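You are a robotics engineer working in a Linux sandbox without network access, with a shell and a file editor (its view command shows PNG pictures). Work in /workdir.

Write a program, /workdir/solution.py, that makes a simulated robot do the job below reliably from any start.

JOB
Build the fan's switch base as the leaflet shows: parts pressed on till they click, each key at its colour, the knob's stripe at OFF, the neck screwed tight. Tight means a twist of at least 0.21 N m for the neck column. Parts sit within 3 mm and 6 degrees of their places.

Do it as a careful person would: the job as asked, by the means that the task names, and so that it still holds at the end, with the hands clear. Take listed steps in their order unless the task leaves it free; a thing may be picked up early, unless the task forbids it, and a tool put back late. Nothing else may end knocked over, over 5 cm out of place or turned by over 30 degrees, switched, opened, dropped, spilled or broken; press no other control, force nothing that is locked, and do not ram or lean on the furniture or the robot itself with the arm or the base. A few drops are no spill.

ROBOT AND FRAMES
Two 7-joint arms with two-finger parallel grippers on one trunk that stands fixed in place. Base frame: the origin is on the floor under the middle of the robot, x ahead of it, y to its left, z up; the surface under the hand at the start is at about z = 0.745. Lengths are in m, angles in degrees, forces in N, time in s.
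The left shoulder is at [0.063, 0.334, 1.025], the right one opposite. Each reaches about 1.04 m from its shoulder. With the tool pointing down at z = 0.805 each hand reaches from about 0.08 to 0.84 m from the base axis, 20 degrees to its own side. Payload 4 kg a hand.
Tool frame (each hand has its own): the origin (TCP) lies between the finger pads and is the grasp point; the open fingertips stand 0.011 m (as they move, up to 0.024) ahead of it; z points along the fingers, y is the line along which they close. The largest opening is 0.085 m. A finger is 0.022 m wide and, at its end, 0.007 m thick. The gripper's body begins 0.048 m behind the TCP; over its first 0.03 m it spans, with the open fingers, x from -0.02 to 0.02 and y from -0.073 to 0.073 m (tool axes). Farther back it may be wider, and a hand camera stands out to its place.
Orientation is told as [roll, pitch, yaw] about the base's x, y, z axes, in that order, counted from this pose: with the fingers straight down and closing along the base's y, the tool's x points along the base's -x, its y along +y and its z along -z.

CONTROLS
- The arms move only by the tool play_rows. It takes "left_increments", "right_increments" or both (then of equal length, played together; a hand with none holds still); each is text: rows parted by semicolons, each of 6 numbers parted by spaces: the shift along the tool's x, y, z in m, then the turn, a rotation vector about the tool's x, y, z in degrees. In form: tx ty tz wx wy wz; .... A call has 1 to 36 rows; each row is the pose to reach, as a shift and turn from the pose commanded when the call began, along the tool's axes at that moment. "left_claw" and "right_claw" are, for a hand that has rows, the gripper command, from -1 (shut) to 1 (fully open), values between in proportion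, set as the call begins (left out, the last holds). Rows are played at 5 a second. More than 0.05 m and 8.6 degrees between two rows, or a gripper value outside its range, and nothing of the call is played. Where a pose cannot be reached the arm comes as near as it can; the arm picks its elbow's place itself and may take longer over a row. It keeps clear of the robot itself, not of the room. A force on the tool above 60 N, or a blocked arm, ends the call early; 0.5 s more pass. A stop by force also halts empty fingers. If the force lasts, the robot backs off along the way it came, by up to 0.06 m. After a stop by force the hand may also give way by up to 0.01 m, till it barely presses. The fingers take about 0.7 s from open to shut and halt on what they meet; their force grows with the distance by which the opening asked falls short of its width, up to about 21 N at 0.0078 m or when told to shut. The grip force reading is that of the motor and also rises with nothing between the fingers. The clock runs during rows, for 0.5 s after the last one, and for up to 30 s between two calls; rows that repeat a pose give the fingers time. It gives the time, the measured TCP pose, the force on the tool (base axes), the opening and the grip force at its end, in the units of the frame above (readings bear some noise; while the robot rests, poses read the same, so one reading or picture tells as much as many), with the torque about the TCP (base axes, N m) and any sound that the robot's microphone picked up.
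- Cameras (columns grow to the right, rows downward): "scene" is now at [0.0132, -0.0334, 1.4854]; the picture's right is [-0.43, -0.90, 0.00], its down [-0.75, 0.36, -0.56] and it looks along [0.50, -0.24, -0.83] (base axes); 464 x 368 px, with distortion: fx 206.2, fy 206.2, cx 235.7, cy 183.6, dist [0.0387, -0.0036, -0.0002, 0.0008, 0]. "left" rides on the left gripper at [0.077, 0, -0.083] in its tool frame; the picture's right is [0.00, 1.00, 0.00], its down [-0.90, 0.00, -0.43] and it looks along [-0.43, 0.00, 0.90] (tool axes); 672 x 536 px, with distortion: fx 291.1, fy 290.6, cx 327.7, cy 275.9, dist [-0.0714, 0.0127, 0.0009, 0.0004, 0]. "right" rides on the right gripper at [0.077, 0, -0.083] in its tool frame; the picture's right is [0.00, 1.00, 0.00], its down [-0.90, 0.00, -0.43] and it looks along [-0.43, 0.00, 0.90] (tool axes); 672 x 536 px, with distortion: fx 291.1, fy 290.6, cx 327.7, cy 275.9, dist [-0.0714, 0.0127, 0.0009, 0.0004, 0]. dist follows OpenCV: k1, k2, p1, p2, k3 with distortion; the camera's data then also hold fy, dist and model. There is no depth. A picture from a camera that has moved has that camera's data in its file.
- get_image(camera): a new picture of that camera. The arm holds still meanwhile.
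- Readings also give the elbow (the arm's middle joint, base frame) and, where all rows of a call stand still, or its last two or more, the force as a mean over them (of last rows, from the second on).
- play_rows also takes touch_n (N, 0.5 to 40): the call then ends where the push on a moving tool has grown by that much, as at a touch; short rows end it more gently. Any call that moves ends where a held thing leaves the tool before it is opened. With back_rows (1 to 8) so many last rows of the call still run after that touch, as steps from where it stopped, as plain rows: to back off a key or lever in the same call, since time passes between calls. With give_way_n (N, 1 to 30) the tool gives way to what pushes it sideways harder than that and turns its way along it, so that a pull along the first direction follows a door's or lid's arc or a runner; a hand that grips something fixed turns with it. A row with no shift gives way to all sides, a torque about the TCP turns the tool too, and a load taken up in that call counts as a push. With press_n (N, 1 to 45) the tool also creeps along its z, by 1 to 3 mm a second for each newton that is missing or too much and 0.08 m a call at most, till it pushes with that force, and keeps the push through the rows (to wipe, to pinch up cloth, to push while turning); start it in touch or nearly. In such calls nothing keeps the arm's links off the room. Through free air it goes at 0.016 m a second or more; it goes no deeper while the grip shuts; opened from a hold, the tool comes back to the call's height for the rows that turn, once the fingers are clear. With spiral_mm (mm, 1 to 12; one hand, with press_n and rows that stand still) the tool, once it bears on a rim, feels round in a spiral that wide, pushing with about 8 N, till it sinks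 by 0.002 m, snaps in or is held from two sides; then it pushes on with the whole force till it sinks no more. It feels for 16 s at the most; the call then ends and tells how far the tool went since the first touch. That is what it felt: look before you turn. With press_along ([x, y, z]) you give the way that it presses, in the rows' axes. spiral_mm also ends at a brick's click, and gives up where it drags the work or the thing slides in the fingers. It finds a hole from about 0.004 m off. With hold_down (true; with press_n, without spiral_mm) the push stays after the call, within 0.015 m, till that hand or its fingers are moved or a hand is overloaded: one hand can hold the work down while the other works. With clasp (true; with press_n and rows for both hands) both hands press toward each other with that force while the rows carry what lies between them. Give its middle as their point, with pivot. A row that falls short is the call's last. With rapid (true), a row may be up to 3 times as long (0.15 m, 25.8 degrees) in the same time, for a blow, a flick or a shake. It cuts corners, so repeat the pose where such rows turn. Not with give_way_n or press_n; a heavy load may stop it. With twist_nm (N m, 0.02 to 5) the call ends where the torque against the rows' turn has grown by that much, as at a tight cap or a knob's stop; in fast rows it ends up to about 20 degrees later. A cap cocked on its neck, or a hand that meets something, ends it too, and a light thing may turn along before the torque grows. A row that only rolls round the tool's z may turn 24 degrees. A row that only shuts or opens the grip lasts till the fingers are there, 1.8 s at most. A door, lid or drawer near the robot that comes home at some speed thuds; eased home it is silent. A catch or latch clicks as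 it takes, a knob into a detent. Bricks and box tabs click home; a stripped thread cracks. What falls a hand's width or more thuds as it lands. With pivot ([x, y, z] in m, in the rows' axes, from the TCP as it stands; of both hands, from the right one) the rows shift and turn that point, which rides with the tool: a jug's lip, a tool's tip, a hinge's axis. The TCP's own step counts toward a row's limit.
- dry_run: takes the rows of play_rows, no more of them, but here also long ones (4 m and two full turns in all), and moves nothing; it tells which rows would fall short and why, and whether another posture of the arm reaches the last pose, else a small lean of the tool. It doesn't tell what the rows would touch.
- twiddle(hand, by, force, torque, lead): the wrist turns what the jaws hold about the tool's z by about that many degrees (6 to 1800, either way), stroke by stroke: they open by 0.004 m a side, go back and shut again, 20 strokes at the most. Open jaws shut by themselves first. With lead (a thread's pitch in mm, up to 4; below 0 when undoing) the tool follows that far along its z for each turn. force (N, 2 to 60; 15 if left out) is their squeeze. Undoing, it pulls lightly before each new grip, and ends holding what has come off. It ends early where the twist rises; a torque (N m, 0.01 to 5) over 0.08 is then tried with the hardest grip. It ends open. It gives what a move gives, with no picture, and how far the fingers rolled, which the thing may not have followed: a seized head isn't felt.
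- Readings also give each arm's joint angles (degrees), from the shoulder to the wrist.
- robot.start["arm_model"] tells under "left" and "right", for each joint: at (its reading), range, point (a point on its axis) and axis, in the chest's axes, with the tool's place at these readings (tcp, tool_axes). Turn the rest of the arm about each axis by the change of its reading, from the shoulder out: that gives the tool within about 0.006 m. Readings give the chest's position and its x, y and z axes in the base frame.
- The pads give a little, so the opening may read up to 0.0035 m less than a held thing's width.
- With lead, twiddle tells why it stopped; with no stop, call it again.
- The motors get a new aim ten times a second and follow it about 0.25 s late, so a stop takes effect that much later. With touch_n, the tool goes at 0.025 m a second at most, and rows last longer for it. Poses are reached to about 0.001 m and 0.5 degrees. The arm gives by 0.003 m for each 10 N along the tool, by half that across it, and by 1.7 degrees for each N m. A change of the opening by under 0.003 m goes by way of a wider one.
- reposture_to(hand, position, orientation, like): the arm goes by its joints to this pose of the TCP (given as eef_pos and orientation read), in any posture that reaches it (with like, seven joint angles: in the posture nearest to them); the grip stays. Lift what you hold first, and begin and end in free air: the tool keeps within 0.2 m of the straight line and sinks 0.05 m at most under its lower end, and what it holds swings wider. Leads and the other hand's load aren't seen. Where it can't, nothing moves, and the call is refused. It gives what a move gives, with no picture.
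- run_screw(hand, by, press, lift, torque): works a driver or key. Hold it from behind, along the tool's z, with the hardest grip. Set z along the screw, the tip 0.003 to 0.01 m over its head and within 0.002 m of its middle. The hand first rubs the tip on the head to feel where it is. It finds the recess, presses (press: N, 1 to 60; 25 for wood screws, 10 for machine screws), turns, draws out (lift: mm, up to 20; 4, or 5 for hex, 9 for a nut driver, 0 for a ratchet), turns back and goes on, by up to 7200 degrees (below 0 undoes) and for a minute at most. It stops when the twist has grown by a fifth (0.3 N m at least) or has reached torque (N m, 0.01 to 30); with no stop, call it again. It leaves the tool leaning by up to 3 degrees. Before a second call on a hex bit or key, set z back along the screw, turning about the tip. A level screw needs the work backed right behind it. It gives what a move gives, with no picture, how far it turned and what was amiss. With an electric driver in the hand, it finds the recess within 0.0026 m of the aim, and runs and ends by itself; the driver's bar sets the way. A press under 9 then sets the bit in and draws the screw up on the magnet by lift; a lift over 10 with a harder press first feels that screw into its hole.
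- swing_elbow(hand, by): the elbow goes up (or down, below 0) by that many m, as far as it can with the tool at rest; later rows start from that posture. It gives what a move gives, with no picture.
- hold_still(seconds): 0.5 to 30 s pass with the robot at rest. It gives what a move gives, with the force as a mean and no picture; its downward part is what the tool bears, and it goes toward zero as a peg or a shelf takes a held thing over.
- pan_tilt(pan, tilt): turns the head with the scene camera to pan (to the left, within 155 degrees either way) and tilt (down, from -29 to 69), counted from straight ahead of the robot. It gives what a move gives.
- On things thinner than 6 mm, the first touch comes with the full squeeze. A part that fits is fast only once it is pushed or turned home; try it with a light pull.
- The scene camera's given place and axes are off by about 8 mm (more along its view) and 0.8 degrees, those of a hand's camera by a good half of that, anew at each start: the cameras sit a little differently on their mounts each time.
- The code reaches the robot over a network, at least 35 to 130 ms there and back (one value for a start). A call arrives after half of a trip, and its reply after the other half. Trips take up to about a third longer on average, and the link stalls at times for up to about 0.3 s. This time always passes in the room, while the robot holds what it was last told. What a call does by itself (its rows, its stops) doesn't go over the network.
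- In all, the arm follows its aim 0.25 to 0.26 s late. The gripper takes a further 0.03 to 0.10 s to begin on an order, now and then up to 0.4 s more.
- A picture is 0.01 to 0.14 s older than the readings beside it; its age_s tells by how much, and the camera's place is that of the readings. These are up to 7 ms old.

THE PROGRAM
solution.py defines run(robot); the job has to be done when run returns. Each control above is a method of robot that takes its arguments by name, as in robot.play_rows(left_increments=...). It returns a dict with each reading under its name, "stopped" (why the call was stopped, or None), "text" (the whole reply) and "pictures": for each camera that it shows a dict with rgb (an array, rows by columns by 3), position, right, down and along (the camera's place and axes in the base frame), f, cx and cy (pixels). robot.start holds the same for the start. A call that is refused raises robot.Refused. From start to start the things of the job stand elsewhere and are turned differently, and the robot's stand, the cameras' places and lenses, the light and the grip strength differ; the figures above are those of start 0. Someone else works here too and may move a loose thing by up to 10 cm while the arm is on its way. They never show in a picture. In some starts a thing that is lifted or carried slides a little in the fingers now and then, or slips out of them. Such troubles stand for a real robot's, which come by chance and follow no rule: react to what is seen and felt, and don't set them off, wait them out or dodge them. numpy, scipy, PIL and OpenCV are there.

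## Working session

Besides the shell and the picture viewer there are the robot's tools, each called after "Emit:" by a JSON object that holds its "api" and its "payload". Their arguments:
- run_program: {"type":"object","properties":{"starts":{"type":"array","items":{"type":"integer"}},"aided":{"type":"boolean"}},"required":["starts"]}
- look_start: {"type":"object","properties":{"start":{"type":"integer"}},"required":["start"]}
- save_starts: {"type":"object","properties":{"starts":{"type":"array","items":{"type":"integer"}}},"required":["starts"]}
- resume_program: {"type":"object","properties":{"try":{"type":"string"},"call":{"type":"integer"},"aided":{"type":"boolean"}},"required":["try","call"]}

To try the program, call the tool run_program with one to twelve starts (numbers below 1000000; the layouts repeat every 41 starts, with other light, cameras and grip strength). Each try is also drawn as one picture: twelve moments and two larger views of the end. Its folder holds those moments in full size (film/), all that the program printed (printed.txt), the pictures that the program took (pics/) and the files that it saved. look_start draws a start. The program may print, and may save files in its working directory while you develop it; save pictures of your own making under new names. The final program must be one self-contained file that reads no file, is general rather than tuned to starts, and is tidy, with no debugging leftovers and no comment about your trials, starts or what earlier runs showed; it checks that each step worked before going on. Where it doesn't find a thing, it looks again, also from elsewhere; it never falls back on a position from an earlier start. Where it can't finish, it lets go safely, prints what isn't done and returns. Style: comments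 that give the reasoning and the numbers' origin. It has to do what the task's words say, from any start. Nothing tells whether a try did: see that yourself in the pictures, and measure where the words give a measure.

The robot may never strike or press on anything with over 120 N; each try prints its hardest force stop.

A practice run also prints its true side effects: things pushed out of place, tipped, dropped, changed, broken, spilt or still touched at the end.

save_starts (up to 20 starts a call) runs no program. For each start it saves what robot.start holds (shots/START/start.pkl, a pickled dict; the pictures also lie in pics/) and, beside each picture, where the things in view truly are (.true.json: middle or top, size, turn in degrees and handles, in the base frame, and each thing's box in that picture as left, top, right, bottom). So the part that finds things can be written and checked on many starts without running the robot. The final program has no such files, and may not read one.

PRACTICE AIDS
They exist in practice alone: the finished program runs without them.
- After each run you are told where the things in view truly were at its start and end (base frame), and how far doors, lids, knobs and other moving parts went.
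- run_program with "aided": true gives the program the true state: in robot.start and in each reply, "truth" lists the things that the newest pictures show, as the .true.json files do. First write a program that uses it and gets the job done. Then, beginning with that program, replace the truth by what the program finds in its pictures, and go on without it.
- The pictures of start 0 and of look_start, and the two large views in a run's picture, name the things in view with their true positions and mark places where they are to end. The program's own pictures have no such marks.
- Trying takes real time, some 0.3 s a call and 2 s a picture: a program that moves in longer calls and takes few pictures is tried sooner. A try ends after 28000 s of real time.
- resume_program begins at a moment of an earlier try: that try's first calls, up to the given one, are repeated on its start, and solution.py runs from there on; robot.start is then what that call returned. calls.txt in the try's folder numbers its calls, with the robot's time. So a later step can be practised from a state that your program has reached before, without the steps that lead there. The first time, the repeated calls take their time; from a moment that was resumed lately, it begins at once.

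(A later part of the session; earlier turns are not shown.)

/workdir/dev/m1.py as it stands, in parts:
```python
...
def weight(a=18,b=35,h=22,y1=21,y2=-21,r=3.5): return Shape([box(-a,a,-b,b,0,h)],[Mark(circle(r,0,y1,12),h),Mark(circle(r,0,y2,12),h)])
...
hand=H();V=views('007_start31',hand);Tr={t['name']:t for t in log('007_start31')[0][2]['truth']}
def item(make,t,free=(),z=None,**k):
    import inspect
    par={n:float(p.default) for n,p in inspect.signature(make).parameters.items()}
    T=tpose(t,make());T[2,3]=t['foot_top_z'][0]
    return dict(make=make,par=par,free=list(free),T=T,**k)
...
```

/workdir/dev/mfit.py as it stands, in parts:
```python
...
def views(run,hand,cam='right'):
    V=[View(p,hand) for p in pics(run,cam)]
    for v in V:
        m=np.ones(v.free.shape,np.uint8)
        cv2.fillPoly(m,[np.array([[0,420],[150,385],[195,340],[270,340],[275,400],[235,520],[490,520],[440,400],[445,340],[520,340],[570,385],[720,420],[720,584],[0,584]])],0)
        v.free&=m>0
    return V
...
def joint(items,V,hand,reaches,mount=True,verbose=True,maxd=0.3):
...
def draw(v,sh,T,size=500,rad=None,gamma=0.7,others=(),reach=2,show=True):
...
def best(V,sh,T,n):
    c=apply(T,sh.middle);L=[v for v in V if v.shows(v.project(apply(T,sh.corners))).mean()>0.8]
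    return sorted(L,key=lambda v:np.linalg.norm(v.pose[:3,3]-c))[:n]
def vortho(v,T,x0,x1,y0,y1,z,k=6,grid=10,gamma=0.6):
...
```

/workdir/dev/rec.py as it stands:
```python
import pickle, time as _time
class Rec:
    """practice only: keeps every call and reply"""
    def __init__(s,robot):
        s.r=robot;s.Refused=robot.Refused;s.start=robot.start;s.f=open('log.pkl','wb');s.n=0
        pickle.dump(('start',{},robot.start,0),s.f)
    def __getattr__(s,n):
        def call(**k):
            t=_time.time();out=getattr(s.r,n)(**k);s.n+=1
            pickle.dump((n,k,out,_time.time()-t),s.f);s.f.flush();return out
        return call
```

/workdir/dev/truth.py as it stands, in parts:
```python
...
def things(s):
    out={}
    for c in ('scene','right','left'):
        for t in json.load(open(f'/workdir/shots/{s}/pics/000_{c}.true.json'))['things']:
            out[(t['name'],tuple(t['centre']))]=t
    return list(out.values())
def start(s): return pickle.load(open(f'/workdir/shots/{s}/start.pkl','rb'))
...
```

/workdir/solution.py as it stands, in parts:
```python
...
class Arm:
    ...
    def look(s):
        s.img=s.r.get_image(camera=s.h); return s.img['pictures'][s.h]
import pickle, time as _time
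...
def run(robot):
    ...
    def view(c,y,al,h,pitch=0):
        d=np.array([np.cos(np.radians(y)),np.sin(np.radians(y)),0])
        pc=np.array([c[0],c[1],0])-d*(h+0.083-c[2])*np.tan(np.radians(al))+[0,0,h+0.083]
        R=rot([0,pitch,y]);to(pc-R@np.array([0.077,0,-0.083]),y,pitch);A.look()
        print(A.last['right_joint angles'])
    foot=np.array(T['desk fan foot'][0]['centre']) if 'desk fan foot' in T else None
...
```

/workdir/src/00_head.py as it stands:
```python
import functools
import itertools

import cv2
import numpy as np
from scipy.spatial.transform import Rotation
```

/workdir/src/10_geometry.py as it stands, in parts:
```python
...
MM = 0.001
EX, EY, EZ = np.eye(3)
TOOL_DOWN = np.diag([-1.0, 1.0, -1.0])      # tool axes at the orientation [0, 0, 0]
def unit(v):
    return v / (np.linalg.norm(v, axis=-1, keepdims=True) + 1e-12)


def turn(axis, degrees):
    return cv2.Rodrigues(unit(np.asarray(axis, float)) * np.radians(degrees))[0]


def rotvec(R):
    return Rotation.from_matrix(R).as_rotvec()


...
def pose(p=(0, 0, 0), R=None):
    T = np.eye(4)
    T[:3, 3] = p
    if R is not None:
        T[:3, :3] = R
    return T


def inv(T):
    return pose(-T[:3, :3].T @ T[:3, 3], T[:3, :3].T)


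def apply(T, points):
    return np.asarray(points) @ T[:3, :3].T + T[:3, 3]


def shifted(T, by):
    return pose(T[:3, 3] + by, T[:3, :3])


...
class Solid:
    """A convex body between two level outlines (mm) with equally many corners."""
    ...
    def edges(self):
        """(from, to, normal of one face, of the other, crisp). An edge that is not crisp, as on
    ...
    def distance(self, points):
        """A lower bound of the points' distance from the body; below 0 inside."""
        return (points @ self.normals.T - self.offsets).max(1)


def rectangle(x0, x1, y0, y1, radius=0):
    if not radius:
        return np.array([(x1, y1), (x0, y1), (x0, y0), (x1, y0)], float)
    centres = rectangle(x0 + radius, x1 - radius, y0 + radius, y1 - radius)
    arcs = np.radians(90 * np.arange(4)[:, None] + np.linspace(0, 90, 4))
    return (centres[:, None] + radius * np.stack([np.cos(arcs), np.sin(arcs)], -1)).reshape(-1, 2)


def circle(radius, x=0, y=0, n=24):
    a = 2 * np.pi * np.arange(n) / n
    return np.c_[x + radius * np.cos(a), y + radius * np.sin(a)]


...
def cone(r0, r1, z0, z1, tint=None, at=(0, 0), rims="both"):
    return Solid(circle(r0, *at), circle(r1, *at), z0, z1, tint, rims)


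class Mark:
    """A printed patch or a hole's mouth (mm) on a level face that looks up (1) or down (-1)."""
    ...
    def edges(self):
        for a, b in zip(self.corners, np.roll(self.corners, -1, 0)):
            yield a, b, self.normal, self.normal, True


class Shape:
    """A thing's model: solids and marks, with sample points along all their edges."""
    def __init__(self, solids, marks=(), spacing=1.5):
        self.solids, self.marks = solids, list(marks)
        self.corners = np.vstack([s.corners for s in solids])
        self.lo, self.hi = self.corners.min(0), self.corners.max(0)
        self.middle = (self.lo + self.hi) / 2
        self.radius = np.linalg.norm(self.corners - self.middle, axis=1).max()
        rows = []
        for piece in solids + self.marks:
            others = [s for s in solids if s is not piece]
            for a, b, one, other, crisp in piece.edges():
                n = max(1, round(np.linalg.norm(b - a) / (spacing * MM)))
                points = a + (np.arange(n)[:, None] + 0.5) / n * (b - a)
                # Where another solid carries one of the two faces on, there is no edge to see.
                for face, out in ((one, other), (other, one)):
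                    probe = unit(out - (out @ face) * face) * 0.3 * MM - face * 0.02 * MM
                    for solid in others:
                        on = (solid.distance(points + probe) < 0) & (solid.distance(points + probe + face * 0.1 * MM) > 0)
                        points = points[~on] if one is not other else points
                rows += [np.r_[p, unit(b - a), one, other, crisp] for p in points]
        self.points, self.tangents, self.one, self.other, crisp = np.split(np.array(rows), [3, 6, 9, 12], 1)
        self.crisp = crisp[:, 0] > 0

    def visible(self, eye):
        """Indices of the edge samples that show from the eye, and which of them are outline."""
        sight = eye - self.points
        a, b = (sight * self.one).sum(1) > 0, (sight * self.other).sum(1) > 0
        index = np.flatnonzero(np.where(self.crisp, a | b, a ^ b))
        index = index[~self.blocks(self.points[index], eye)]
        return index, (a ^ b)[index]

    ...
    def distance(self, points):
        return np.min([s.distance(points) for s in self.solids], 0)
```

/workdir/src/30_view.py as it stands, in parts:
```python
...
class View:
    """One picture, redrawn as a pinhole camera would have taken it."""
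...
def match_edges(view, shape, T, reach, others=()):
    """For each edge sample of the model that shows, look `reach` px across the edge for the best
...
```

View /workdir/dev/v1.png

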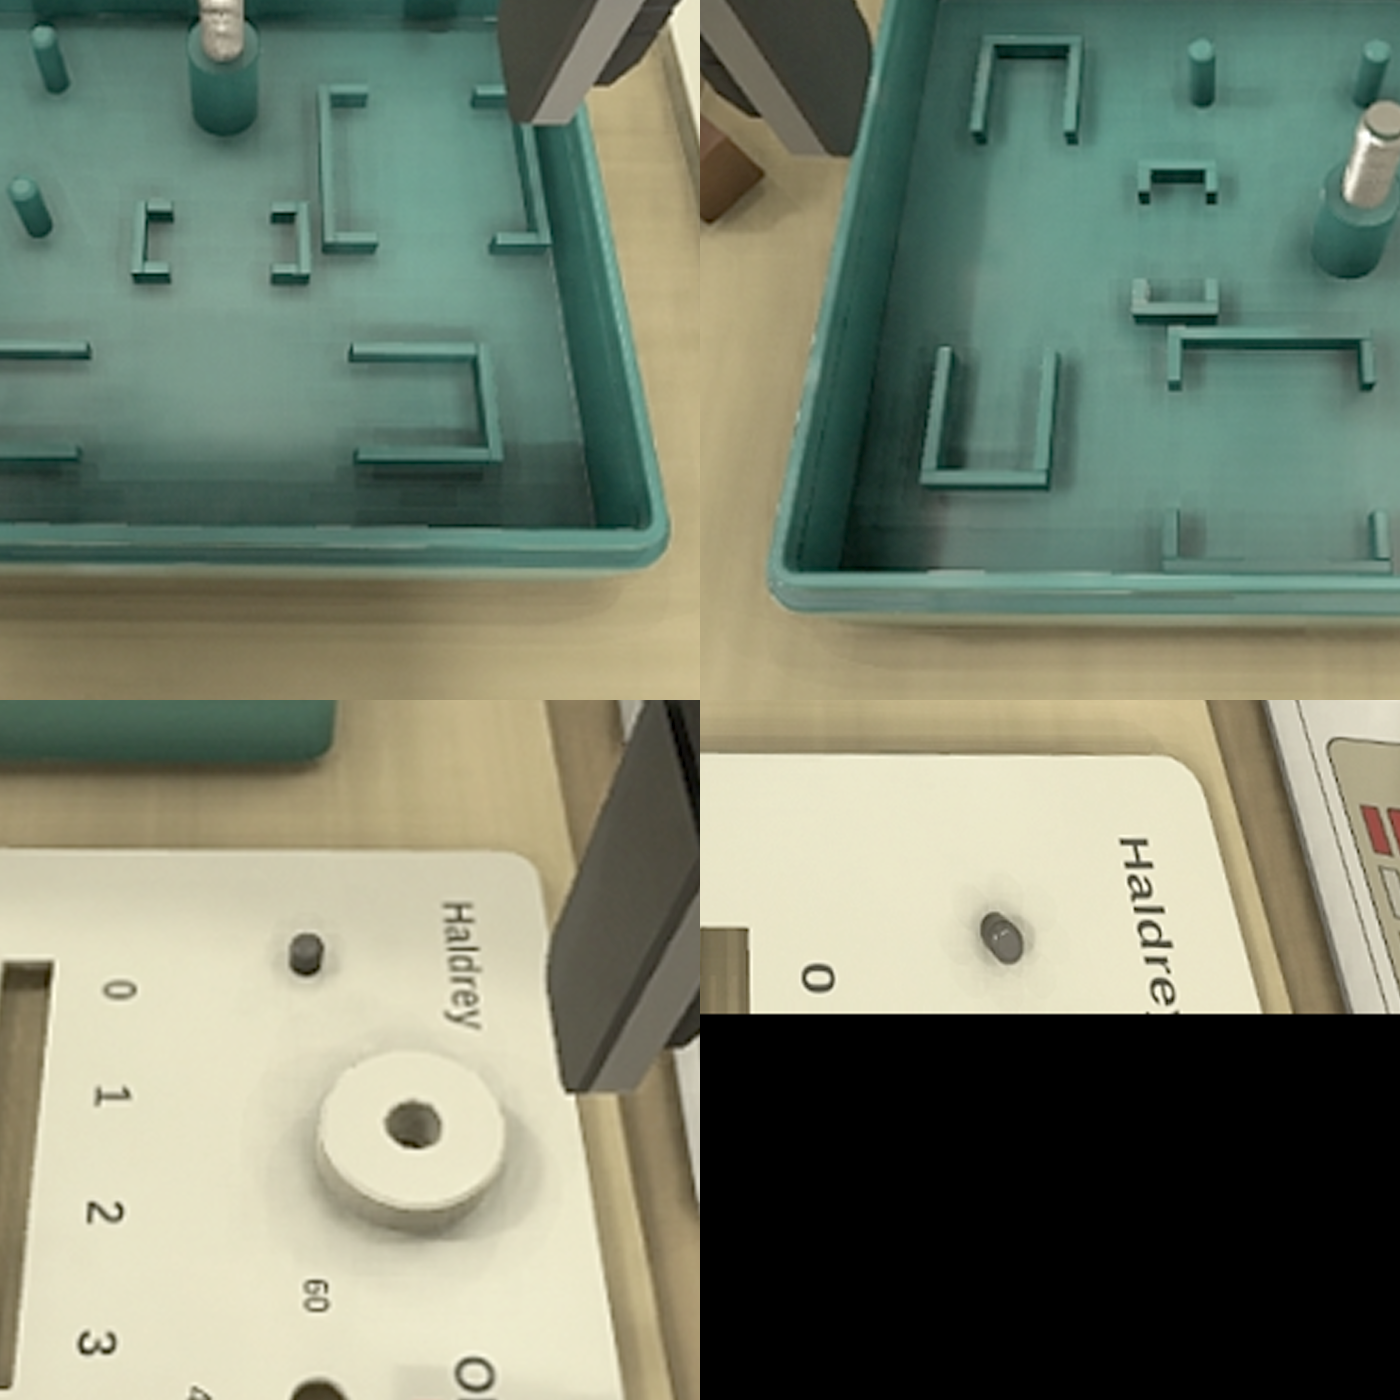

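```bash
cd /workdir/dev; cat > m4.py <<'E'
from m1 import *
hand.mount_error=pickle.load(open('mount31.pkl','rb'))
def nest(x,y,a,b,l,z0,z1,t):
    S=[]
    for s in (-1,1):
        S.append(box(*sorted((x+s*a,x+s*(a+t))),y-b-t,y+b+t,z0,z1))
        for u in (-1,1): S.append(box(*sorted((x+s*a,x+s*(a-l))),*sorted((y+u*b,y+u*(b+t))),z0,z1))
    return S
def foot(a=88.5,b=78.5,h1=28,lo=85.5,li=82.5,h2=33,fl=3,rz=10,t=2.6,cy=-2,ca=19,cb=7.3,by=-43,ba=60,bb=11,tx=54,ty=21,ta=25,tb=21,px=-46,p1=48,p2=4,pr=3,ph=21,br=9,bh=32,sy=40,sr=4.2,sh=62):
    S=[box(-li,li,-li+10,li-10,0,fl)]
    for s in (-1,1):
        S+=[box(*sorted((s*li,s*lo)),-li+14,li-14,0,h2),box(-li+4,li-4,*sorted((s*(li-10),s*(lo-10))),0,h2),box(*sorted((s*lo,s*a)),-b+8,b-8,0,h1),box(-a+8,a-8,*sorted((s*(lo-10),s*b)),0,h1)]
    S+=nest(0,cy,ca,cb,6.5,fl,rz,t)+nest(0,by,ba,bb,29,fl,rz,t)+nest(tx,ty,ta,tb,10,fl,rz,t)
    S+=[cone(pr,pr,fl,ph,at=(px,p1)),cone(pr,pr,fl,ph,at=(px,p2)),cone(br,br,fl,bh,at=(0,sy)),cone(sr,sr,bh,sh,at=(0,sy))]
    return Shape(S,spacing=3)
def panel(a=88.5,b=78.5,h=8.5):
    return Shape([box(-a,a,-b,b,0,h,radius=8)],[Mark(rectangle(-52.7,52.7,-51,-39),h),Mark(circle(5.8,56,20,16),h)],spacing=3)
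if __name__=='__main__':
    I=[item(weight,Tr['iron ballast weight'],fixz=1),item(panel,Tr['top panel'],fixz=1),item(foot,Tr['desk fan foot'],fixz=1)]
    I[0]['par'].update(a=17.75,b=34.75,h=21.4,y1=22,y2=-22,r=4.4)
    I[2]['free']=['h1','h2','fl','rz','ph','bh','sh']
    joint(I,V,hand,[3,3,3,3],verbose=False,mount=False,maxd=0.24)
    I[2]['free']=[k for k in I[2]['par']]
    joint(I,V,hand,[3,2,2,2],maxd=0.24)
    it=I[2];sh=foot(**it['par'])
    cv2.imwrite('v1.png',np.hstack([draw(V[i],sh,it['T'],800,0.1) for i in (1,13)]))
E
time python3 m4.py
```

```text
mount [-4.84  1.45 -3.88] [ 0.55  0.04 -0.28]
weight (5006, 0.29) [ 658.   -110.89  754.  ] [29.61 -0.   -0.  ] {}
panel (1337, 0.25) [ 711.19 -544.88  754.  ] [-90.01   0.     0.  ] {}
foot (13894, 0.52) [ 663.09 -329.83  754.  ] [-89.98   0.    -0.  ] {'a': 88.3, 'b': 78.19, 'h1': 28.93, 'lo': 84.82, 'li': 82.18, 'h2': 35.47, 'fl': 8.76, 'rz': 10.84, 't': 2.79, 'cy': -1.92, 'ca': 18.95, 'cb': 7.22, 'by': -43.27, 'ba': 59.6, 'bb': 10.9, 'tx': 53.65, 'ty': 20.67, 'ta': 25.31, 'tb': 21.11, 'px': -45.97, 'p1': 48.16, 'p2': 4.07, 'pr': 3.29, 'ph': 20.93, 'br': 8.83, 'bh': 35.7, 'sy': 39.99, 'sr': 4.15, 'sh': 61.94}
real	2m27.960s
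user	2m27.095s
sys	0m0.478s
```

View /workdir/dev/v1.png

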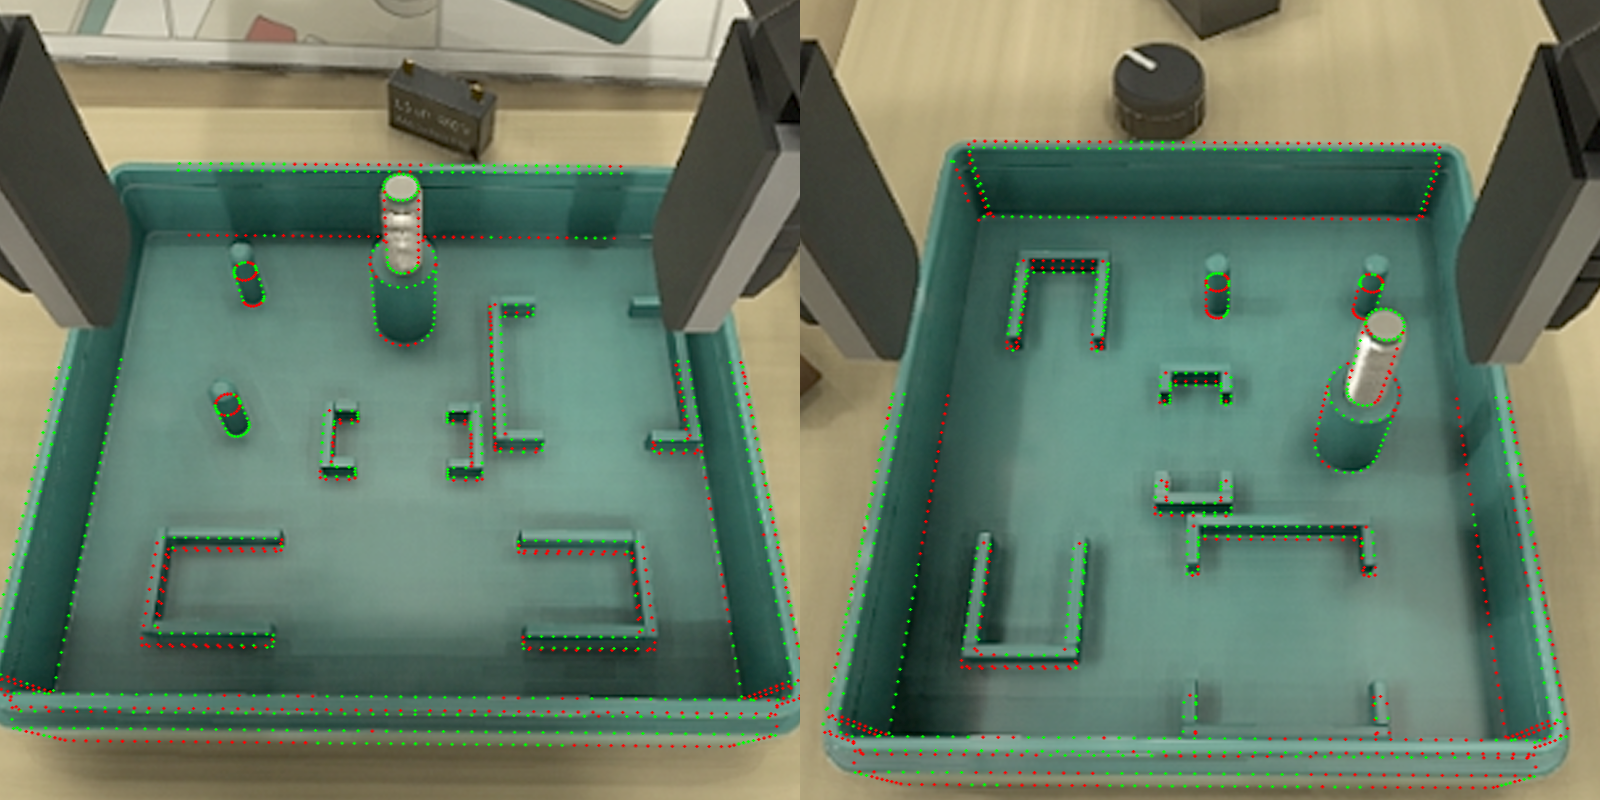

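```bash
cd /workdir/src; python3 - <<'E'
s=open('10_geometry.py').read()
a=s.index("        rows = []\n        for piece in solids + self.marks:");b=s.index("    def visible(self, eye):")
s=s[:a]+'''        rows = []
        for piece in solids + self.marks:
            for a, b, one, other, crisp in piece.edges():
                n = max(1, round(np.linalg.norm(b - a) / (spacing * MM)))
                points = a + (np.arange(n)[:, None] + 0.5) / n * (b - a)
                rows.append(np.c_[points, np.tile(np.r_[unit(b - a), one, other, crisp], (n, 1))])
        rows = np.vstack(rows)
        # Where another solid carries one of an edge's two faces on, there is no edge to see.
        points, one, other = rows[:, :3], rows[:, 6:9], rows[:, 9:12]
        bend = (one * other).sum(1, keepdims=True)
        seam = np.zeros(len(rows), bool)
        for face, out in ((one, other), (other, one)):
            probe = points + 0.3 * MM * unit(out - bend * face)
            seam |= (self.distance(probe - 0.02 * MM * face) < 0) & (self.distance(probe + 0.1 * MM * face) > 0)
        rows = rows[~seam | (bend[:, 0] > 0.9)]
        self.points, self.tangents, self.one, self.other, crisp = np.split(rows, [3, 6, 9, 12], 1)
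        self.crisp = crisp[:, 0] > 0

'''+s[b:]
open('10_geometry.py','w').write(s)
E
cd ../dev; sed -i 's/h1=28,lo=85.5,li=82.5,h2=33,fl=3,rz=10,t=2.6/h1=30,lo=85,li=82.2,h2=36,fl=10,rz=16,t=2.7/; s/pr=3,ph=21,br=9,bh=32/pr=3.2,ph=29,br=9,bh=36/; s/joint(I,V,hand,\[3,3,3,3\]/joint(I,V,hand,[3,2,2,2,2]/' m4.py; time python3 m4.py
```

```text
mount [-4.9   1.48 -3.85] [ 0.55  0.06 -0.28]
weight (5013, 0.29) [ 657.99 -110.89  754.  ] [29.61 -0.   -0.  ] {}
panel (1337, 0.26) [ 711.19 -544.87  754.  ] [-90.01   0.     0.  ] {}
foot (14644, 0.51) [ 663.13 -329.83  754.  ] [-89.98   0.     0.  ] {'a': 88.28, 'b': 78.15, 'h1': 29.07, 'lo': 84.79, 'li': 82.13, 'h2': 35.47, 'fl': 9.66, 'rz': 15.56, 't': 2.17, 'cy': -2.0, 'ca': 18.84, 'cb': 7.4, 'by': -42.69, 'ba': 59.3, 'bb': 11.27, 'tx': 53.43, 'ty': 20.34, 'ta': 25.76, 'tb': 21.13, 'px': -45.96, 'p1': 48.07, 'p2': 4.0, 'pr': 3.34, 'ph': 28.8, 'br': 8.87, 'bh': 35.69, 'sy': 39.96, 'sr': 4.13, 'sh': 61.91}
real	0m17.971s
user	0m19.944s
sys	0m0.437s
```

View /workdir/dev/v1.png

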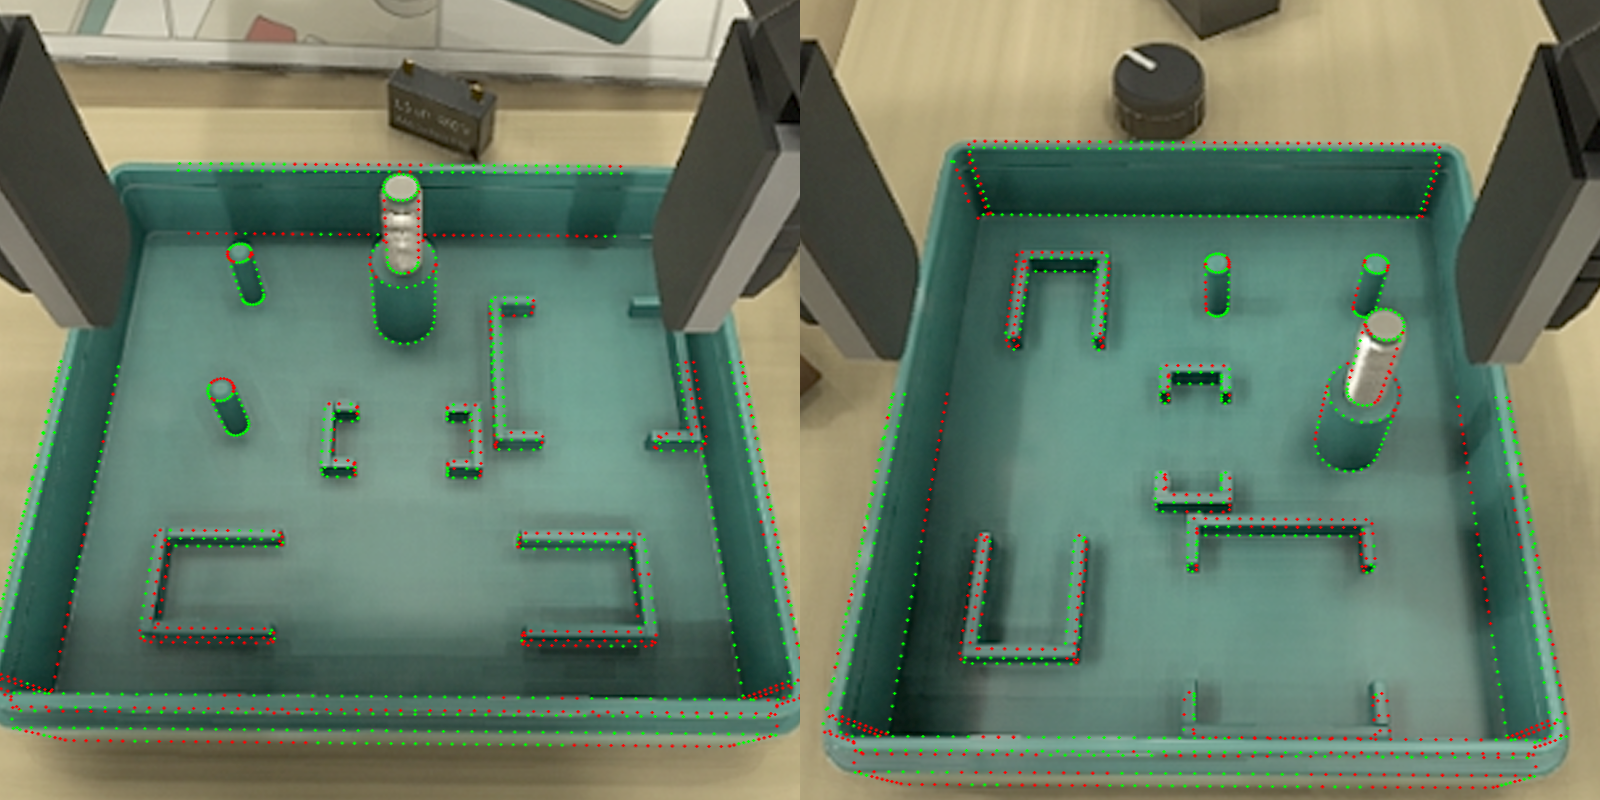

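```bash
cd /workdir/dev; cat > m5.py <<'E'
from m4 import *
def timer(a=24,b=20,h=22,l0=-22,l1=-10,lb=18,sx=3,sy=0.01,r1=4,h1=32,r2=3,h2=41): return Shape([box(-a,a,-b,b,0,h),cone(r1,r1,h,h1,at=(sx,sy)),cone(r2,r2,h1,h2,at=(sx,sy))],[Mark(rectangle(l0,l1,-lb,lb),h)])
def block(a=58,b=10,h=16,p=29,sy=-2,w=6.5,d=4.5,h1=34,w2=4,d2=2.5,h2=41): 
    return Shape([box(-a,a,-b,b,0,h)]+[box(x*p-w,x*p+w,sy-d,sy+d,h,h1) for x in (-1.5,-.5,.5,1.5)]+[box(x*p-w2,x*p+w2,sy-d2,sy+d2,h1,h2) for x in (-1.5,-.5,.5,1.5)])
def cap(a=18,b=6.5,h=20,tx=12.5,tw=2,th=24): return Shape([box(-a,a,-b,b,0,h)]+[box(s*tx-tw,s*tx+tw,-.5,.5,h,th) for s in(-1,1)])
def neck(r0=16,h0=12,r1=15,h1=66,r2=12,h2=72,r3=9,r4=6,h3=84): return Shape([cone(r0,r0,0,h0,rims=None),cone(r1,r2,h0,h1,rims=None),cone(r2,r3,h1,h2,rims=None),cone(r4,r4,h2,h3)])
def lens(r=8,h=11,r2=6.5,h2=13.6,r3=3,h3=15): return Shape([cone(r,r,0,h,rims=None),cone(r,r2,h,h2,rims=None),cone(r2,r3,h2,h3,rims=None)])
def knob(r0=16,h0=8,r1=15.6,r=15,h=16,y0=2,y1=14,w=1.3): return Shape([cone(r0,r0,0,h0,rims=None),cone(r1,r,h0,h,rims=None)],[Mark(rectangle(-w,w,y0,y1),h)])
def key(a=11.5,b=14,h=12.5,a2=10.3,b2=12.8,h2=14): return Shape([box(-a,a,-b,b,0,h,radius=1.5,rims=None),Solid(rectangle(-a,a,-b,b,1.5),rectangle(-a2,a2,-b2,b2,0.5),h,h2,rims=None)])
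def tilted(it,V,t):
    sh=it['make'](**it['par']);bestv=None
    for az in range(0,360,30):
      for ry in ((0,) if t['tilt']<60 else (0,)):
        R=turn([np.cos(np.radians(az)),np.sin(np.radians(az)),0],t['tilt'])@turn(EZ,t['yaw']);T=pose(np.array(t['centre'])-R@sh.middle,R);s=0
        for v in V:
            if np.linalg.norm(v.pose[:3,3]-T[:3,3])<0.2:
                _,_,_,r,w=match_edges(v,sh,T,5);s+=(w/(1+(r/2)**2)).sum()
        if bestv is None or s>bestv[0]:bestv=(s,T)
    it['T']=bestv[1];it['flat']=False;return it
def allfree(it,skip=()): it['free']=[k for k in it['par'] if k not in skip]
def sheet(I,V,f,n=4,size=380): cv2.imwrite(f,np.vstack([np.hstack([draw(v,it['make'](**it['par']),it['T'],size) for v in (best(V,it['make'](),it['T'],7)*3)[0:7:2]]) for it in I]))
if __name__=='__main__':
    h2=H();W=views('007_start20',h2);T2={t['name']:t for t in log('007_start20')[0][2]['truth']}
    J=[item(timer,T2['clockwork timer'],fixz=1),item(knob,T2['timer knob'],fixz=1),item(panel,T2['top panel'],fixz=1),item(neck,T2['neck column'],fixz=1,round=1)]
    joint(J,W,h2,[14,14,10,10,6,6,4,4,3],verbose=False)
    J+=[tilted(item(cap,T2['capacitor']),W,T2['capacitor']),tilted(item(block,T2['key switch block']),W,T2['key switch block'])]
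    joint(J,W,h2,[6,4,4,3],verbose=False)
    for i in (0,1,3,4,5): allfree(J[i],('h0','h2') if i in(1,3) else ())
    joint(J,W,h2,[4,3,3,2,2,2,2]);pickle.dump(h2.mount_error,open('mount20.pkl','wb'))
    sheet([J[i] for i in (0,3,4,5)],W,'v1.png')
    I=[item(lens,Tr['lamp lens'],fixz=1,round=1),item(key,dict(centre=[0.435,-0.493,0.752],yaw=-61,foot_top_z=[0.745]),fixz=1),tilted(item(block,Tr['key switch block']),V,Tr['key switch block']),item(knob,Tr['timer knob'],fixz=1)]
    I[2]['par']=dict(J[5]['par'])
    joint(I,V,hand,[6,4,4,3],verbose=False,mount=False)
    I[0]['free']=['r','h2'];I[1]['free']=['a','b','h'];allfree(I[2]);allfree(I[3],('h0',))
    joint(I,V,hand,[3,3,2,2,2,2],mount=False)
E
time python3 m5.py
```

```text
mount [ 3.25 -3.09  8.21] [-0.44 -0.07 -0.29]
timer (6512, 0.24) [631.91 -27.86 754.  ] [52.35  0.    0.  ] {'a': 23.83, 'b': 19.83, 'h': 20.83, 'l0': -21.98, 'l1': -9.44, 'lb': 17.63, 'sx': 4.08, 'sy': -0.03, 'r1': 4.41, 'h1': 30.1, 'r2': 2.91, 'h2': 39.45}
knob (4589, 0.42) [ 546.96 -126.07  745.  ] [-117.89    0.      0.  ] {'r0': 16.19, 'r1': 15.35, 'r': 15.01, 'h': 15.76, 'y0': 1.91, 'y1': 14.37, 'w': 1.37}
panel (253, 0.25) [ 753.75 -619.08  754.  ] [-112.39    0.      0.  ] {}
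neck (4184, 0.5) [ 648.98 -111.83  754.  ] [46. -0. -0.] {'r0': 16.13, 'r1': 14.99, 'h1': 67.77, 'r2': 13.15, 'r3': 7.19, 'r4': 6.14, 'h3': 83.05}
cap (3805, 0.37) [ 561.07 -218.92  749.52] [170.06  17.38  -2.08] {'a': 17.68, 'b': 6.18, 'h': 18.41, 'tx': 12.97, 'tw': 1.86, 'th': 23.51}
block (8861, 0.28) [514.84 -29.28 754.1 ] [ 27.27  -0.12 -90.21] {'a': 57.73, 'b': 9.55, 'h': 17.72, 'p': 29.01, 'sy': -3.0, 'w': 6.91, 'd': 4.33, 'h1': 33.55, 'w2': 4.82, 'd2': 2.29, 'h2': 40.58}
mount [-4.79  1.27 -3.58] [ 0.52  0.03 -0.29]
lens (1541, 0.5) [608.05 -48.06 754.  ] [17. -0.  0.] {'r': 7.63, 'h2': 12.35}
key (1010, 0.38) [ 434.78 -492.5   745.  ] [-60.07   0.     0.  ] {'a': 11.16, 'b': 13.7, 'h': 12.73}
block (6813, 0.37) [ 500.41 -276.18  750.86] [-39.32  -5.54   4.11] {'a': 57.76, 'b': 9.74, 'h': 17.46, 'p': 29.01, 'sy': -3.18, 'w': 6.83, 'd': 4.39, 'h1': 33.29, 'w2': 4.76, 'd2': 2.32, 'h2': 40.46}
knob (3648, 0.43) [ 646.06 -188.88  754.  ] [49.88 -0.    0.  ] {'r0': 16.06, 'r1': 15.23, 'r': 15.34, 'h': 15.83, 'y0': 1.78, 'y1': 14.22, 'w': 1.36}
real	0m17.805s
user	0m23.393s
sys	0m0.867s
```

View /workdir/dev/v1.png

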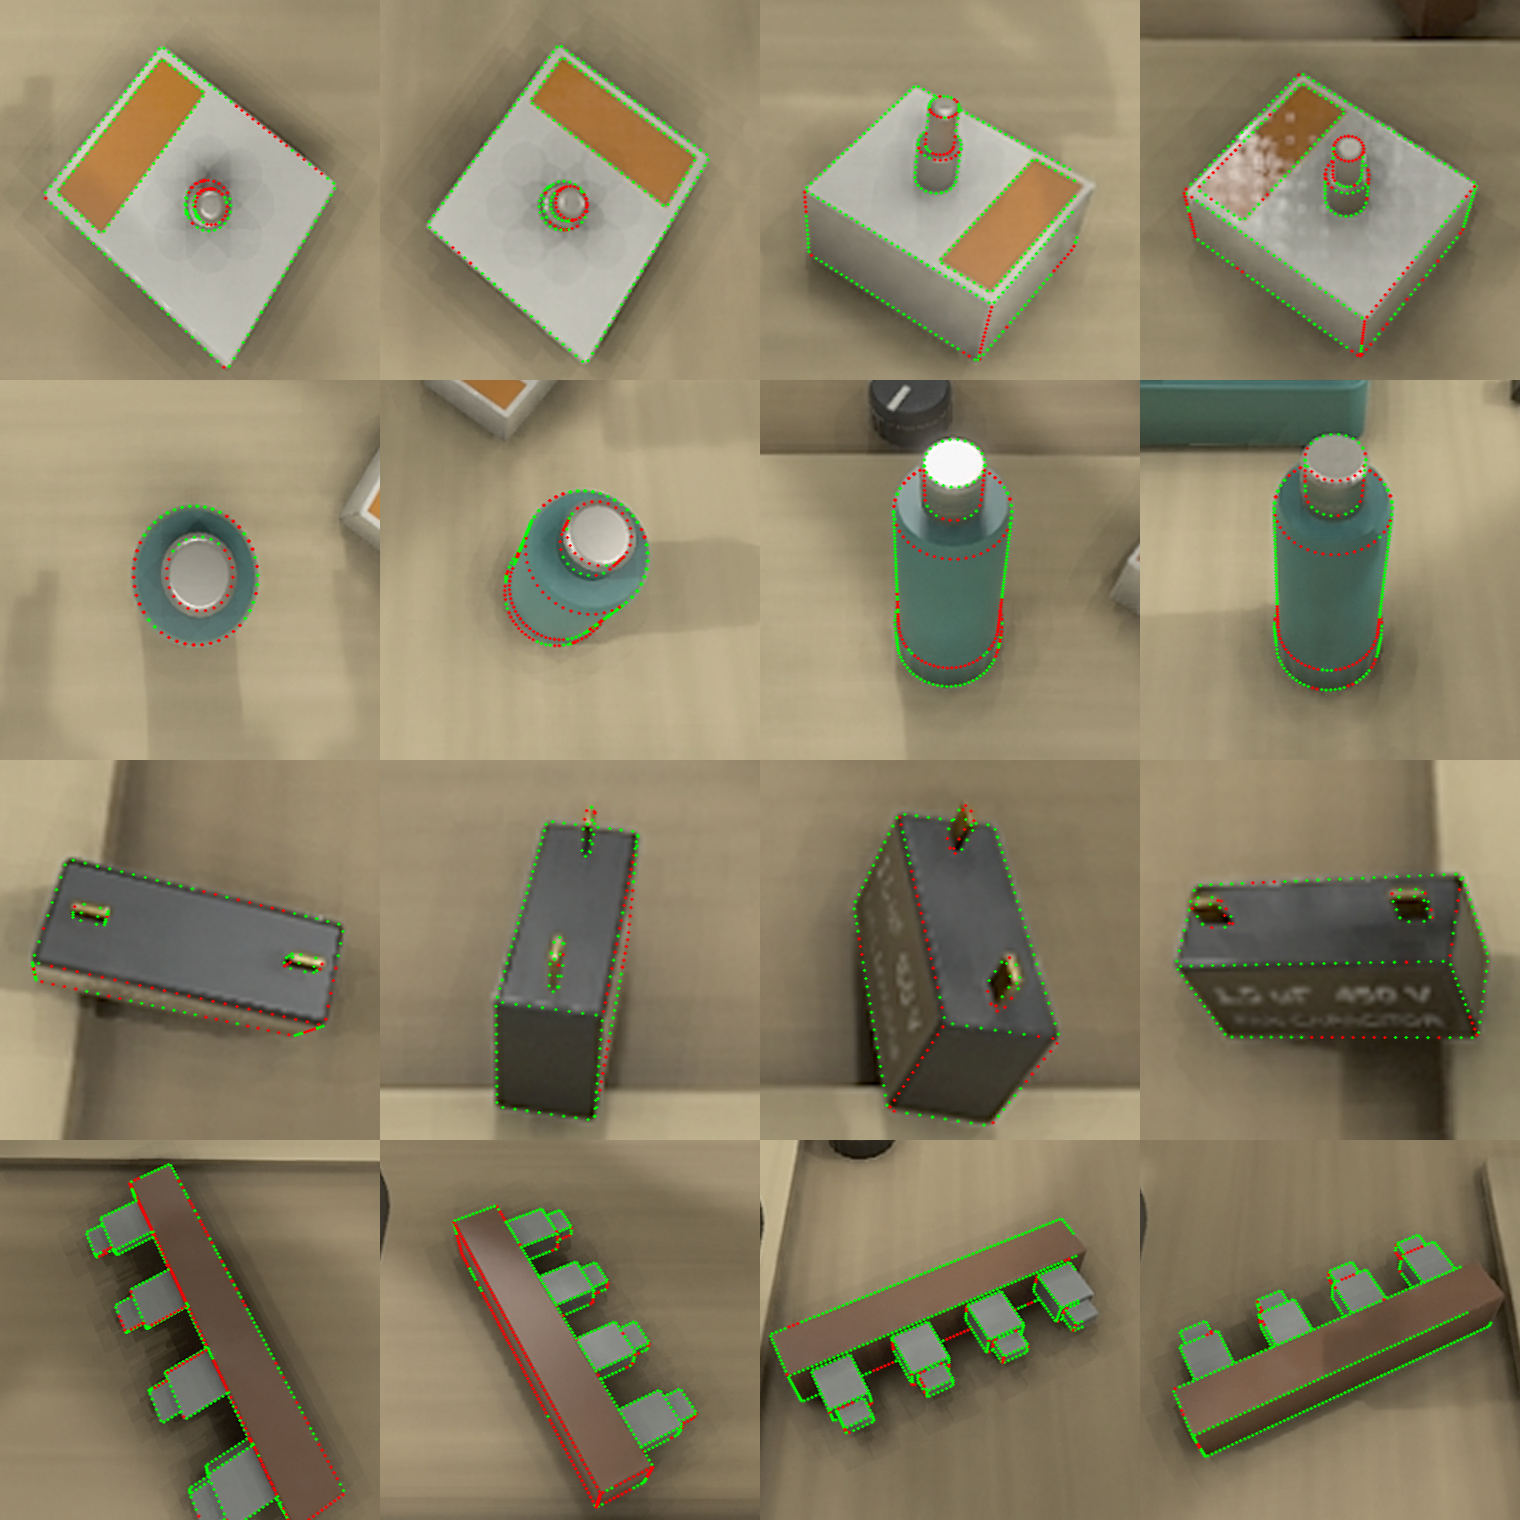

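```bash
cd /workdir/dev
python3 -c "
from truth import *
for s in range(41):
    T=[t for t in things(s) if t['name'] not in('yellow t-shirt','switch parts board','switch base leaflet')];o=[]
    for t in T:
        c=np.array(t['centre']);n=t['name'].split()[-1]
        if n=='panel': a=np.radians(t['yaw']);c=c+0.04*np.array([-np.sin(a),np.cos(a),0])
        r=np.hypot(c[0]-.063,c[1]+.334);l=np.hypot(c[0]-.063,c[1]-.334);x=''
        if r>0.72: x+='R%d/L%d'%(r*100,l*100)
        if r<0.33: x+='near%d'%(r*100)
        if t['tilt']: x+=' t%d'%t['tilt']
        if x:o.append(n+':'+x.strip())
    print(s,' | '.join(o))
"
```

```text
0 weight:t17 | panel:t4 | key:t21 | knob:t25 | lens:R78/L81
1 block:t6 | timer:R81/L82 t14 | column:t93 | key:t29 | key:t30
2 weight:R81/L86 | panel:R75/L110 | block:t6 | timer:R76/L73
3 weight:R72/L82 | capacitor:R79/L66 | column:R72/L76
4 panel:R75/L110 | capacitor:R76/L74 | timer:R82/L85
5 panel:R75/L110 | capacitor:R74/L78 | timer:R85/L81 | key:t33 | key:R72/L116
6 weight:R85/L82 | panel:R75/L110 | capacitor:R83/L73 | block:t8 | timer:t13
7 capacitor:R75/L73 | timer:R83/L84 | column:t88 | key:t29
8 panel:R76/L114 | timer:R76/L74 | key:t33 | lens:R90/L96
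9 weight:R72/L78 | panel:R75/L110 | capacitor:R81/L73 t22 | timer:R97/L98
10 capacitor:t25 | timer:R77/L79
11 capacitor:R78/L79 | column:t93 | key:t90
12 panel:R75/L110 | capacitor:R93/L89 | timer:t19 | knob:R75/L84
13 weight:R79/L79 | timer:R72/L63 t18
14 block:R89/L87 t7 | column:R73/L77
15 weight:t9 | column:R78/L86 t93
16 weight:R87/L85 | capacitor:R78/L79 t90 | key:t30
17 weight:R73/L81 | timer:R81/L82 t21
18 panel:R74/L116 | capacitor:R84/L83 | timer:R75/L71
19 weight:t11 | block:R73/L78 | column:R72/L64 | key:t38 | lens:R72/L93
20 weight:R77/L82 | panel:R78/L121 | capacitor:t18 | block:t90
21 capacitor:R77/L95 | timer:R78/L76
22 capacitor:R93/L92 | key:t25 | key:t33
23 panel:R78/L118 | capacitor:R85/L95 | timer:R77/L88 | key:t25
24 block:t12 | timer:R77/L72 | column:R75/L62
25 weight:t13 | block:R89/L87 | column:R77/L63 t93 | key:t30
26 capacitor:R78/L80 | key:t22 | lens:t89
27 weight:R86/L86 t17 | panel:R75/L110 | capacitor:R73/L66 | key:t27 | knob:R74/L79
28 weight:R81/L82 | panel:R72/L117 t5 | block:R72/L76 | timer:R74/L67 | key:t24
29 weight:R77/L78 t12 | timer:t13 | column:near30
30 panel:R75/L114 t4 | capacitor:R81/L72 t90 | timer:R95/L95 | lens:R77/L74
31 capacitor:R72/L99 | block:t7 | column:R82/L86 | key:t90
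32 weight:t10 | panel:R75/L110 | capacitor:R73/L80 | timer:R82/L83 | key:t32 | knob:R77/L88
33 key:near32
34 column:R72/L66 | lens:R76/L73
35 capacitor:R73/L70 | block:R74/L76 | key:t30
36 weight:t7 | panel:R74/L122 t6 | block:R89/L91 | timer:R79/L76 | column:t93 | key:t22
37 capacitor:R78/L74 | column:R72/L68
38 block:t7 | column:R76/L75 | key:t29 | knob:near29
39 capacitor:R75/L61
40 weight:R75/L86 | panel:R75/L110 | capacitor:R84/L84 | block:t6 | timer:t14
```

```bash
cd /workdir/src; cat > 50_hand.py <<'E'
# ----------------------------------------------------------------------------------------------
# The arms
# ----------------------------------------------------------------------------------------------
class Trouble(Exception):
    """A step did not go as planned; the caller looks again or gives up."""


class Hand:
    """One arm: its readings, what it can reach, and its moves in base coordinates."""

    def __init__(self, robot, name, readings):
        self.robot, self.name, self.readings = robot, name, readings
        self.mount_error = np.eye(4)
        self.aim = self.pose            # rows count from the commanded pose, so it is kept here
        self.opening = OPEN
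        model = robot.start["arm_model"][name]
        chest = pose(readings["chest position"], np.array(readings["chest axes"]).T)
        points = apply(chest, model["point"])
        self.shoulder = points[1]
        self.upper_arm, self.forearm = np.linalg.norm(points[3] - points[1]), np.linalg.norm(points[5] - points[3])
        self.wrist_length = np.linalg.norm(apply(chest, model["tcp"]) - points[5])
        self.roll_sign = np.sign(np.dot(model["axis"][6], model["tool_axes"][2]))
        self.roll_zero = self.roll_sign * model["at"][6] - self.bare_roll(self.pose, self.elbow)

    def reading(self, key):
        return np.array(self.readings[f"{self.name}_{key}"], float)

    @property
    def pose(self):
        R = Rotation.from_euler("xyz", self.reading("orientation"), degrees=True).as_matrix()
        return pose(self.reading("eef_pos"), R @ TOOL_DOWN)

    @property
    def width(self):
        return float(self.reading("width"))

    @property
    def elbow(self):
        return self.reading("elbow")

    # --- what the arm can reach ---
    def wrist(self, T):
        return T[:3, 3] - self.wrist_length * T[:3, 2]

    def stretch(self, T):
        """How much farther (m) the wrist could go from the shoulder with the tool at T."""
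        return self.upper_arm + self.forearm - np.linalg.norm(self.wrist(T) - self.shoulder)

    def elbow_for(self, T, swivel):
        """The elbow's place, swung by `swivel` degrees from straight above the shoulder-wrist line."""
        line = self.wrist(T) - self.shoulder
        d = min(np.linalg.norm(line), self.upper_arm + self.forearm - 0.001)
        along = (self.upper_arm ** 2 - self.forearm ** 2 + d * d) / (2 * d)
        up = turn(line, swivel) @ unit(EZ - unit(line)[2] * unit(line))
        return self.shoulder + along * unit(line) + np.sqrt(max(self.upper_arm ** 2 - along ** 2, 0)) * up

    @property
    def swivel(self):
        line, elbow = unit(self.wrist(self.pose) - self.shoulder), self.elbow - self.shoulder
        up = unit(EZ - line[2] * line)
        return np.degrees(np.arctan2(np.cross(line, up) @ elbow, up @ elbow))

    def bare_roll(self, T, elbow):
        hinge = np.cross(self.wrist(T) - elbow, T[:3, 2])
        return -np.degrees(np.arctan2(hinge @ T[:3, 1], hinge @ T[:3, 0]))

    def roll_for(self, T, swivel):
        """The last joint's angle at T, counted the way the tool turns about its z."""
        return (self.bare_roll(T, self.elbow_for(T, swivel)) + self.roll_zero + 180) % 360 - 180

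    # --- calls ---
    def call(self, control, **arguments):
        reply = getattr(self.robot, control)(**arguments)
        self.readings.update({k: v for k, v in reply.items() if k not in ("pictures", "text", "stopped")})
        return reply

    def rows(self, poses):
        steps = [inv(self.aim) @ T for T in poses]
        return ";".join(" ".join(f"{v:.5f}" for v in np.r_[S[:3, 3], np.degrees(rotvec(S[:3, :3]))]) for S in steps)

    def play(self, poses, opening=None, **options):
        options[f"{self.name}_increments"] = self.rows(poses)
        if opening is not None:
            options[f"{self.name}_claw"] = float(np.clip(2 * opening / OPEN - 1, -1, 1))
            self.opening = opening
        reply = self.call("play_rows", **options)
        # A stop or a press leaves the aim near where the tool is, not where the rows lead.
        astray = np.linalg.norm(self.pose[:3, 3] - poses[-1][:3, 3]) > 0.008
        self.aim = self.pose if reply["stopped"] or astray or "press_n" in options else poses[-1]
        return reply

    def picture(self):
        return View(self.call("get_image", camera=self.name)["pictures"][self.name], self)


def between(A, B, step=0.04, degrees=8.0, extra_roll=0.0):
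    """Rows from pose A to pose B along a straight line, eased at both ends."""
    spin = rotvec(A[:3, :3].T @ B[:3, :3])
    total = np.linalg.norm(np.degrees(spin) + extra_roll * EZ) if extra_roll else np.degrees(np.linalg.norm(spin))
    need = max(np.linalg.norm(B[:3, 3] - A[:3, 3]) / step, total / degrees)
    speeds = np.ones(1) if need <= 0.3 else np.r_[0.5, np.ones(int(np.ceil(max(need - 1, 0)))), 0.5]
    return [pose(A[:3, 3] + s * (B[:3, 3] - A[:3, 3]), A[:3, :3] @ cv2.Rodrigues(s * spin)[0] @ turn(EZ, s * extra_roll))
            for s in np.cumsum(speeds) / speeds.sum()]


def down(p, yaw=0.0, lean=0.0):
    """A tool pose with the fingers down. Seen from the camera the fingers lie toward `yaw`;
    `lean` swings the fingertips that way."""
    return pose(p, turn(EZ, yaw) @ turn(EY, -lean) @ TOOL_DOWN)


E
cat > ../dev/explore3.py <<'E'
OPEN=0.085
def go(h,T,**k):
    step=k.pop('step',0.04);R=between(h.aim,T,step,extra_roll=k.pop('extra',0))
    for i in range(0,len(R),30): r=h.play(R[i:i+30],**k)
    rep(h,T);return r
def rep(h,T,tag=''):
    print(tag,h.name,'err',np.round((h.pose[:3,3]-T[:3,3])*1000,1),np.round(np.degrees(rotvec(h.pose[:3,:3]@T[:3,:3].T)),1),'sw %.0f roll %.0f pred %.0f'%(h.swivel,h.roll_sign*h.reading('joint angles')[6],h.roll_for(h.pose,h.swivel)),'w',h.width,'t',h.readings['clock'],file=LOG,flush=True)
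def run(robot):
    global LOG;LOG=open('log.txt','w')
    robot=Rec(robot);rd=dict(robot.start)
    L=Hand(robot,'left',rd);A=Hand(robot,'right',rd)
    print(A.shoulder,A.upper_arm,A.forearm,A.wrist_length,A.roll_sign,A.roll_zero,L.roll_sign,L.roll_zero,file=LOG)
    rep(A,A.pose);rep(L,L.pose)
    go(L,down([0.45,0.3,1.05],-60))
    T=down([0.55,-0.15,1.0],90);go(A,T)
    for i in range(4): A.call('hold_still',seconds=0.5);rep(A,T,'hold')
    for d in (0.0005,0.0005,-0.0005,-0.0005,0.001,-0.001):
        go(A,shifted(A.aim,[d,d,d]));rep(A,T,'small%g'%d)
    # left camera looks at the right gripper from the side
    Tl=down([0.55,0.02,1.06],-90,64.5);go(L,Tl);L.picture()
    go(A,down([0.55,-0.2,1.0],90));L.picture()
    go(A,down([0.55,-0.2,0.93],90));L.picture()
    go(A,down([0.55,-0.2,0.93],180));L.picture()
    for w in (0.06,0.045,0.03,0.015,0.0):
        A.play([A.aim]*2,opening=w);rep(A,A.aim,'w%g'%w);L.picture()
    go(A,down([0.55,-0.2,0.93],90));L.picture()
    go(L,down([0.45,0.3,1.05],-60))
    go(A,down([0.40,-0.2,0.83],90))
    for w in (0,0.015,0.03,0.045,0.06,0.085):
        A.play([A.aim]*2,opening=w);rep(A,A.aim,'w%g'%w);A.picture()
    T=down([0.6,-0.3,0.95],90);go(A,T)
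    for by in (0.05,-0.05,0.2):
        r=A.call('swing_elbow',hand='right',by=by);rep(A,T,'swing');print(r['text'][-300:],A.elbow,file=LOG)
    for yaw in (0,90,180):
        for k in range(2):
            for p in ([0.66,-0.3,0.9],[0.45,-0.55,0.85],[0.7,-0.1,0.85]): go(A,down(p,yaw+30),step=0.04 if k else 0.02)
    T=down([0.6,-0.3,0.95],180);go(A,T)
    t=A.readings['clock']
    A.play(between(A.aim,down([0.5,-0.5,0.95],40),0.1,24),rapid=True);rep(A,A.aim,'rapid')
    A.play(between(A.aim,T,0.1,24),rapid=True);rep(A,A.aim,'rapid')
    r=A.call('reposture_to',hand='right',position=[0.6,-0.2,0.95],orientation=[0,0,-90],like=[-10,40,0,80,0,60,90]);rep(A,down([0.6,-0.2,0.95],-90),'repost');print(r['text'],file=LOG)
    # the commanded pose is probed with an unreachable goal and with the scene camera
    A.call('pan_tilt',pan=-15,tilt=50);A.call('get_image',camera='scene')
E
cd ..; cat src/00_head.py src/10_geometry.py src/30_view.py src/50_hand.py dev/rec.py dev/explore3.py > solution.py
```

```text
(no output)
```

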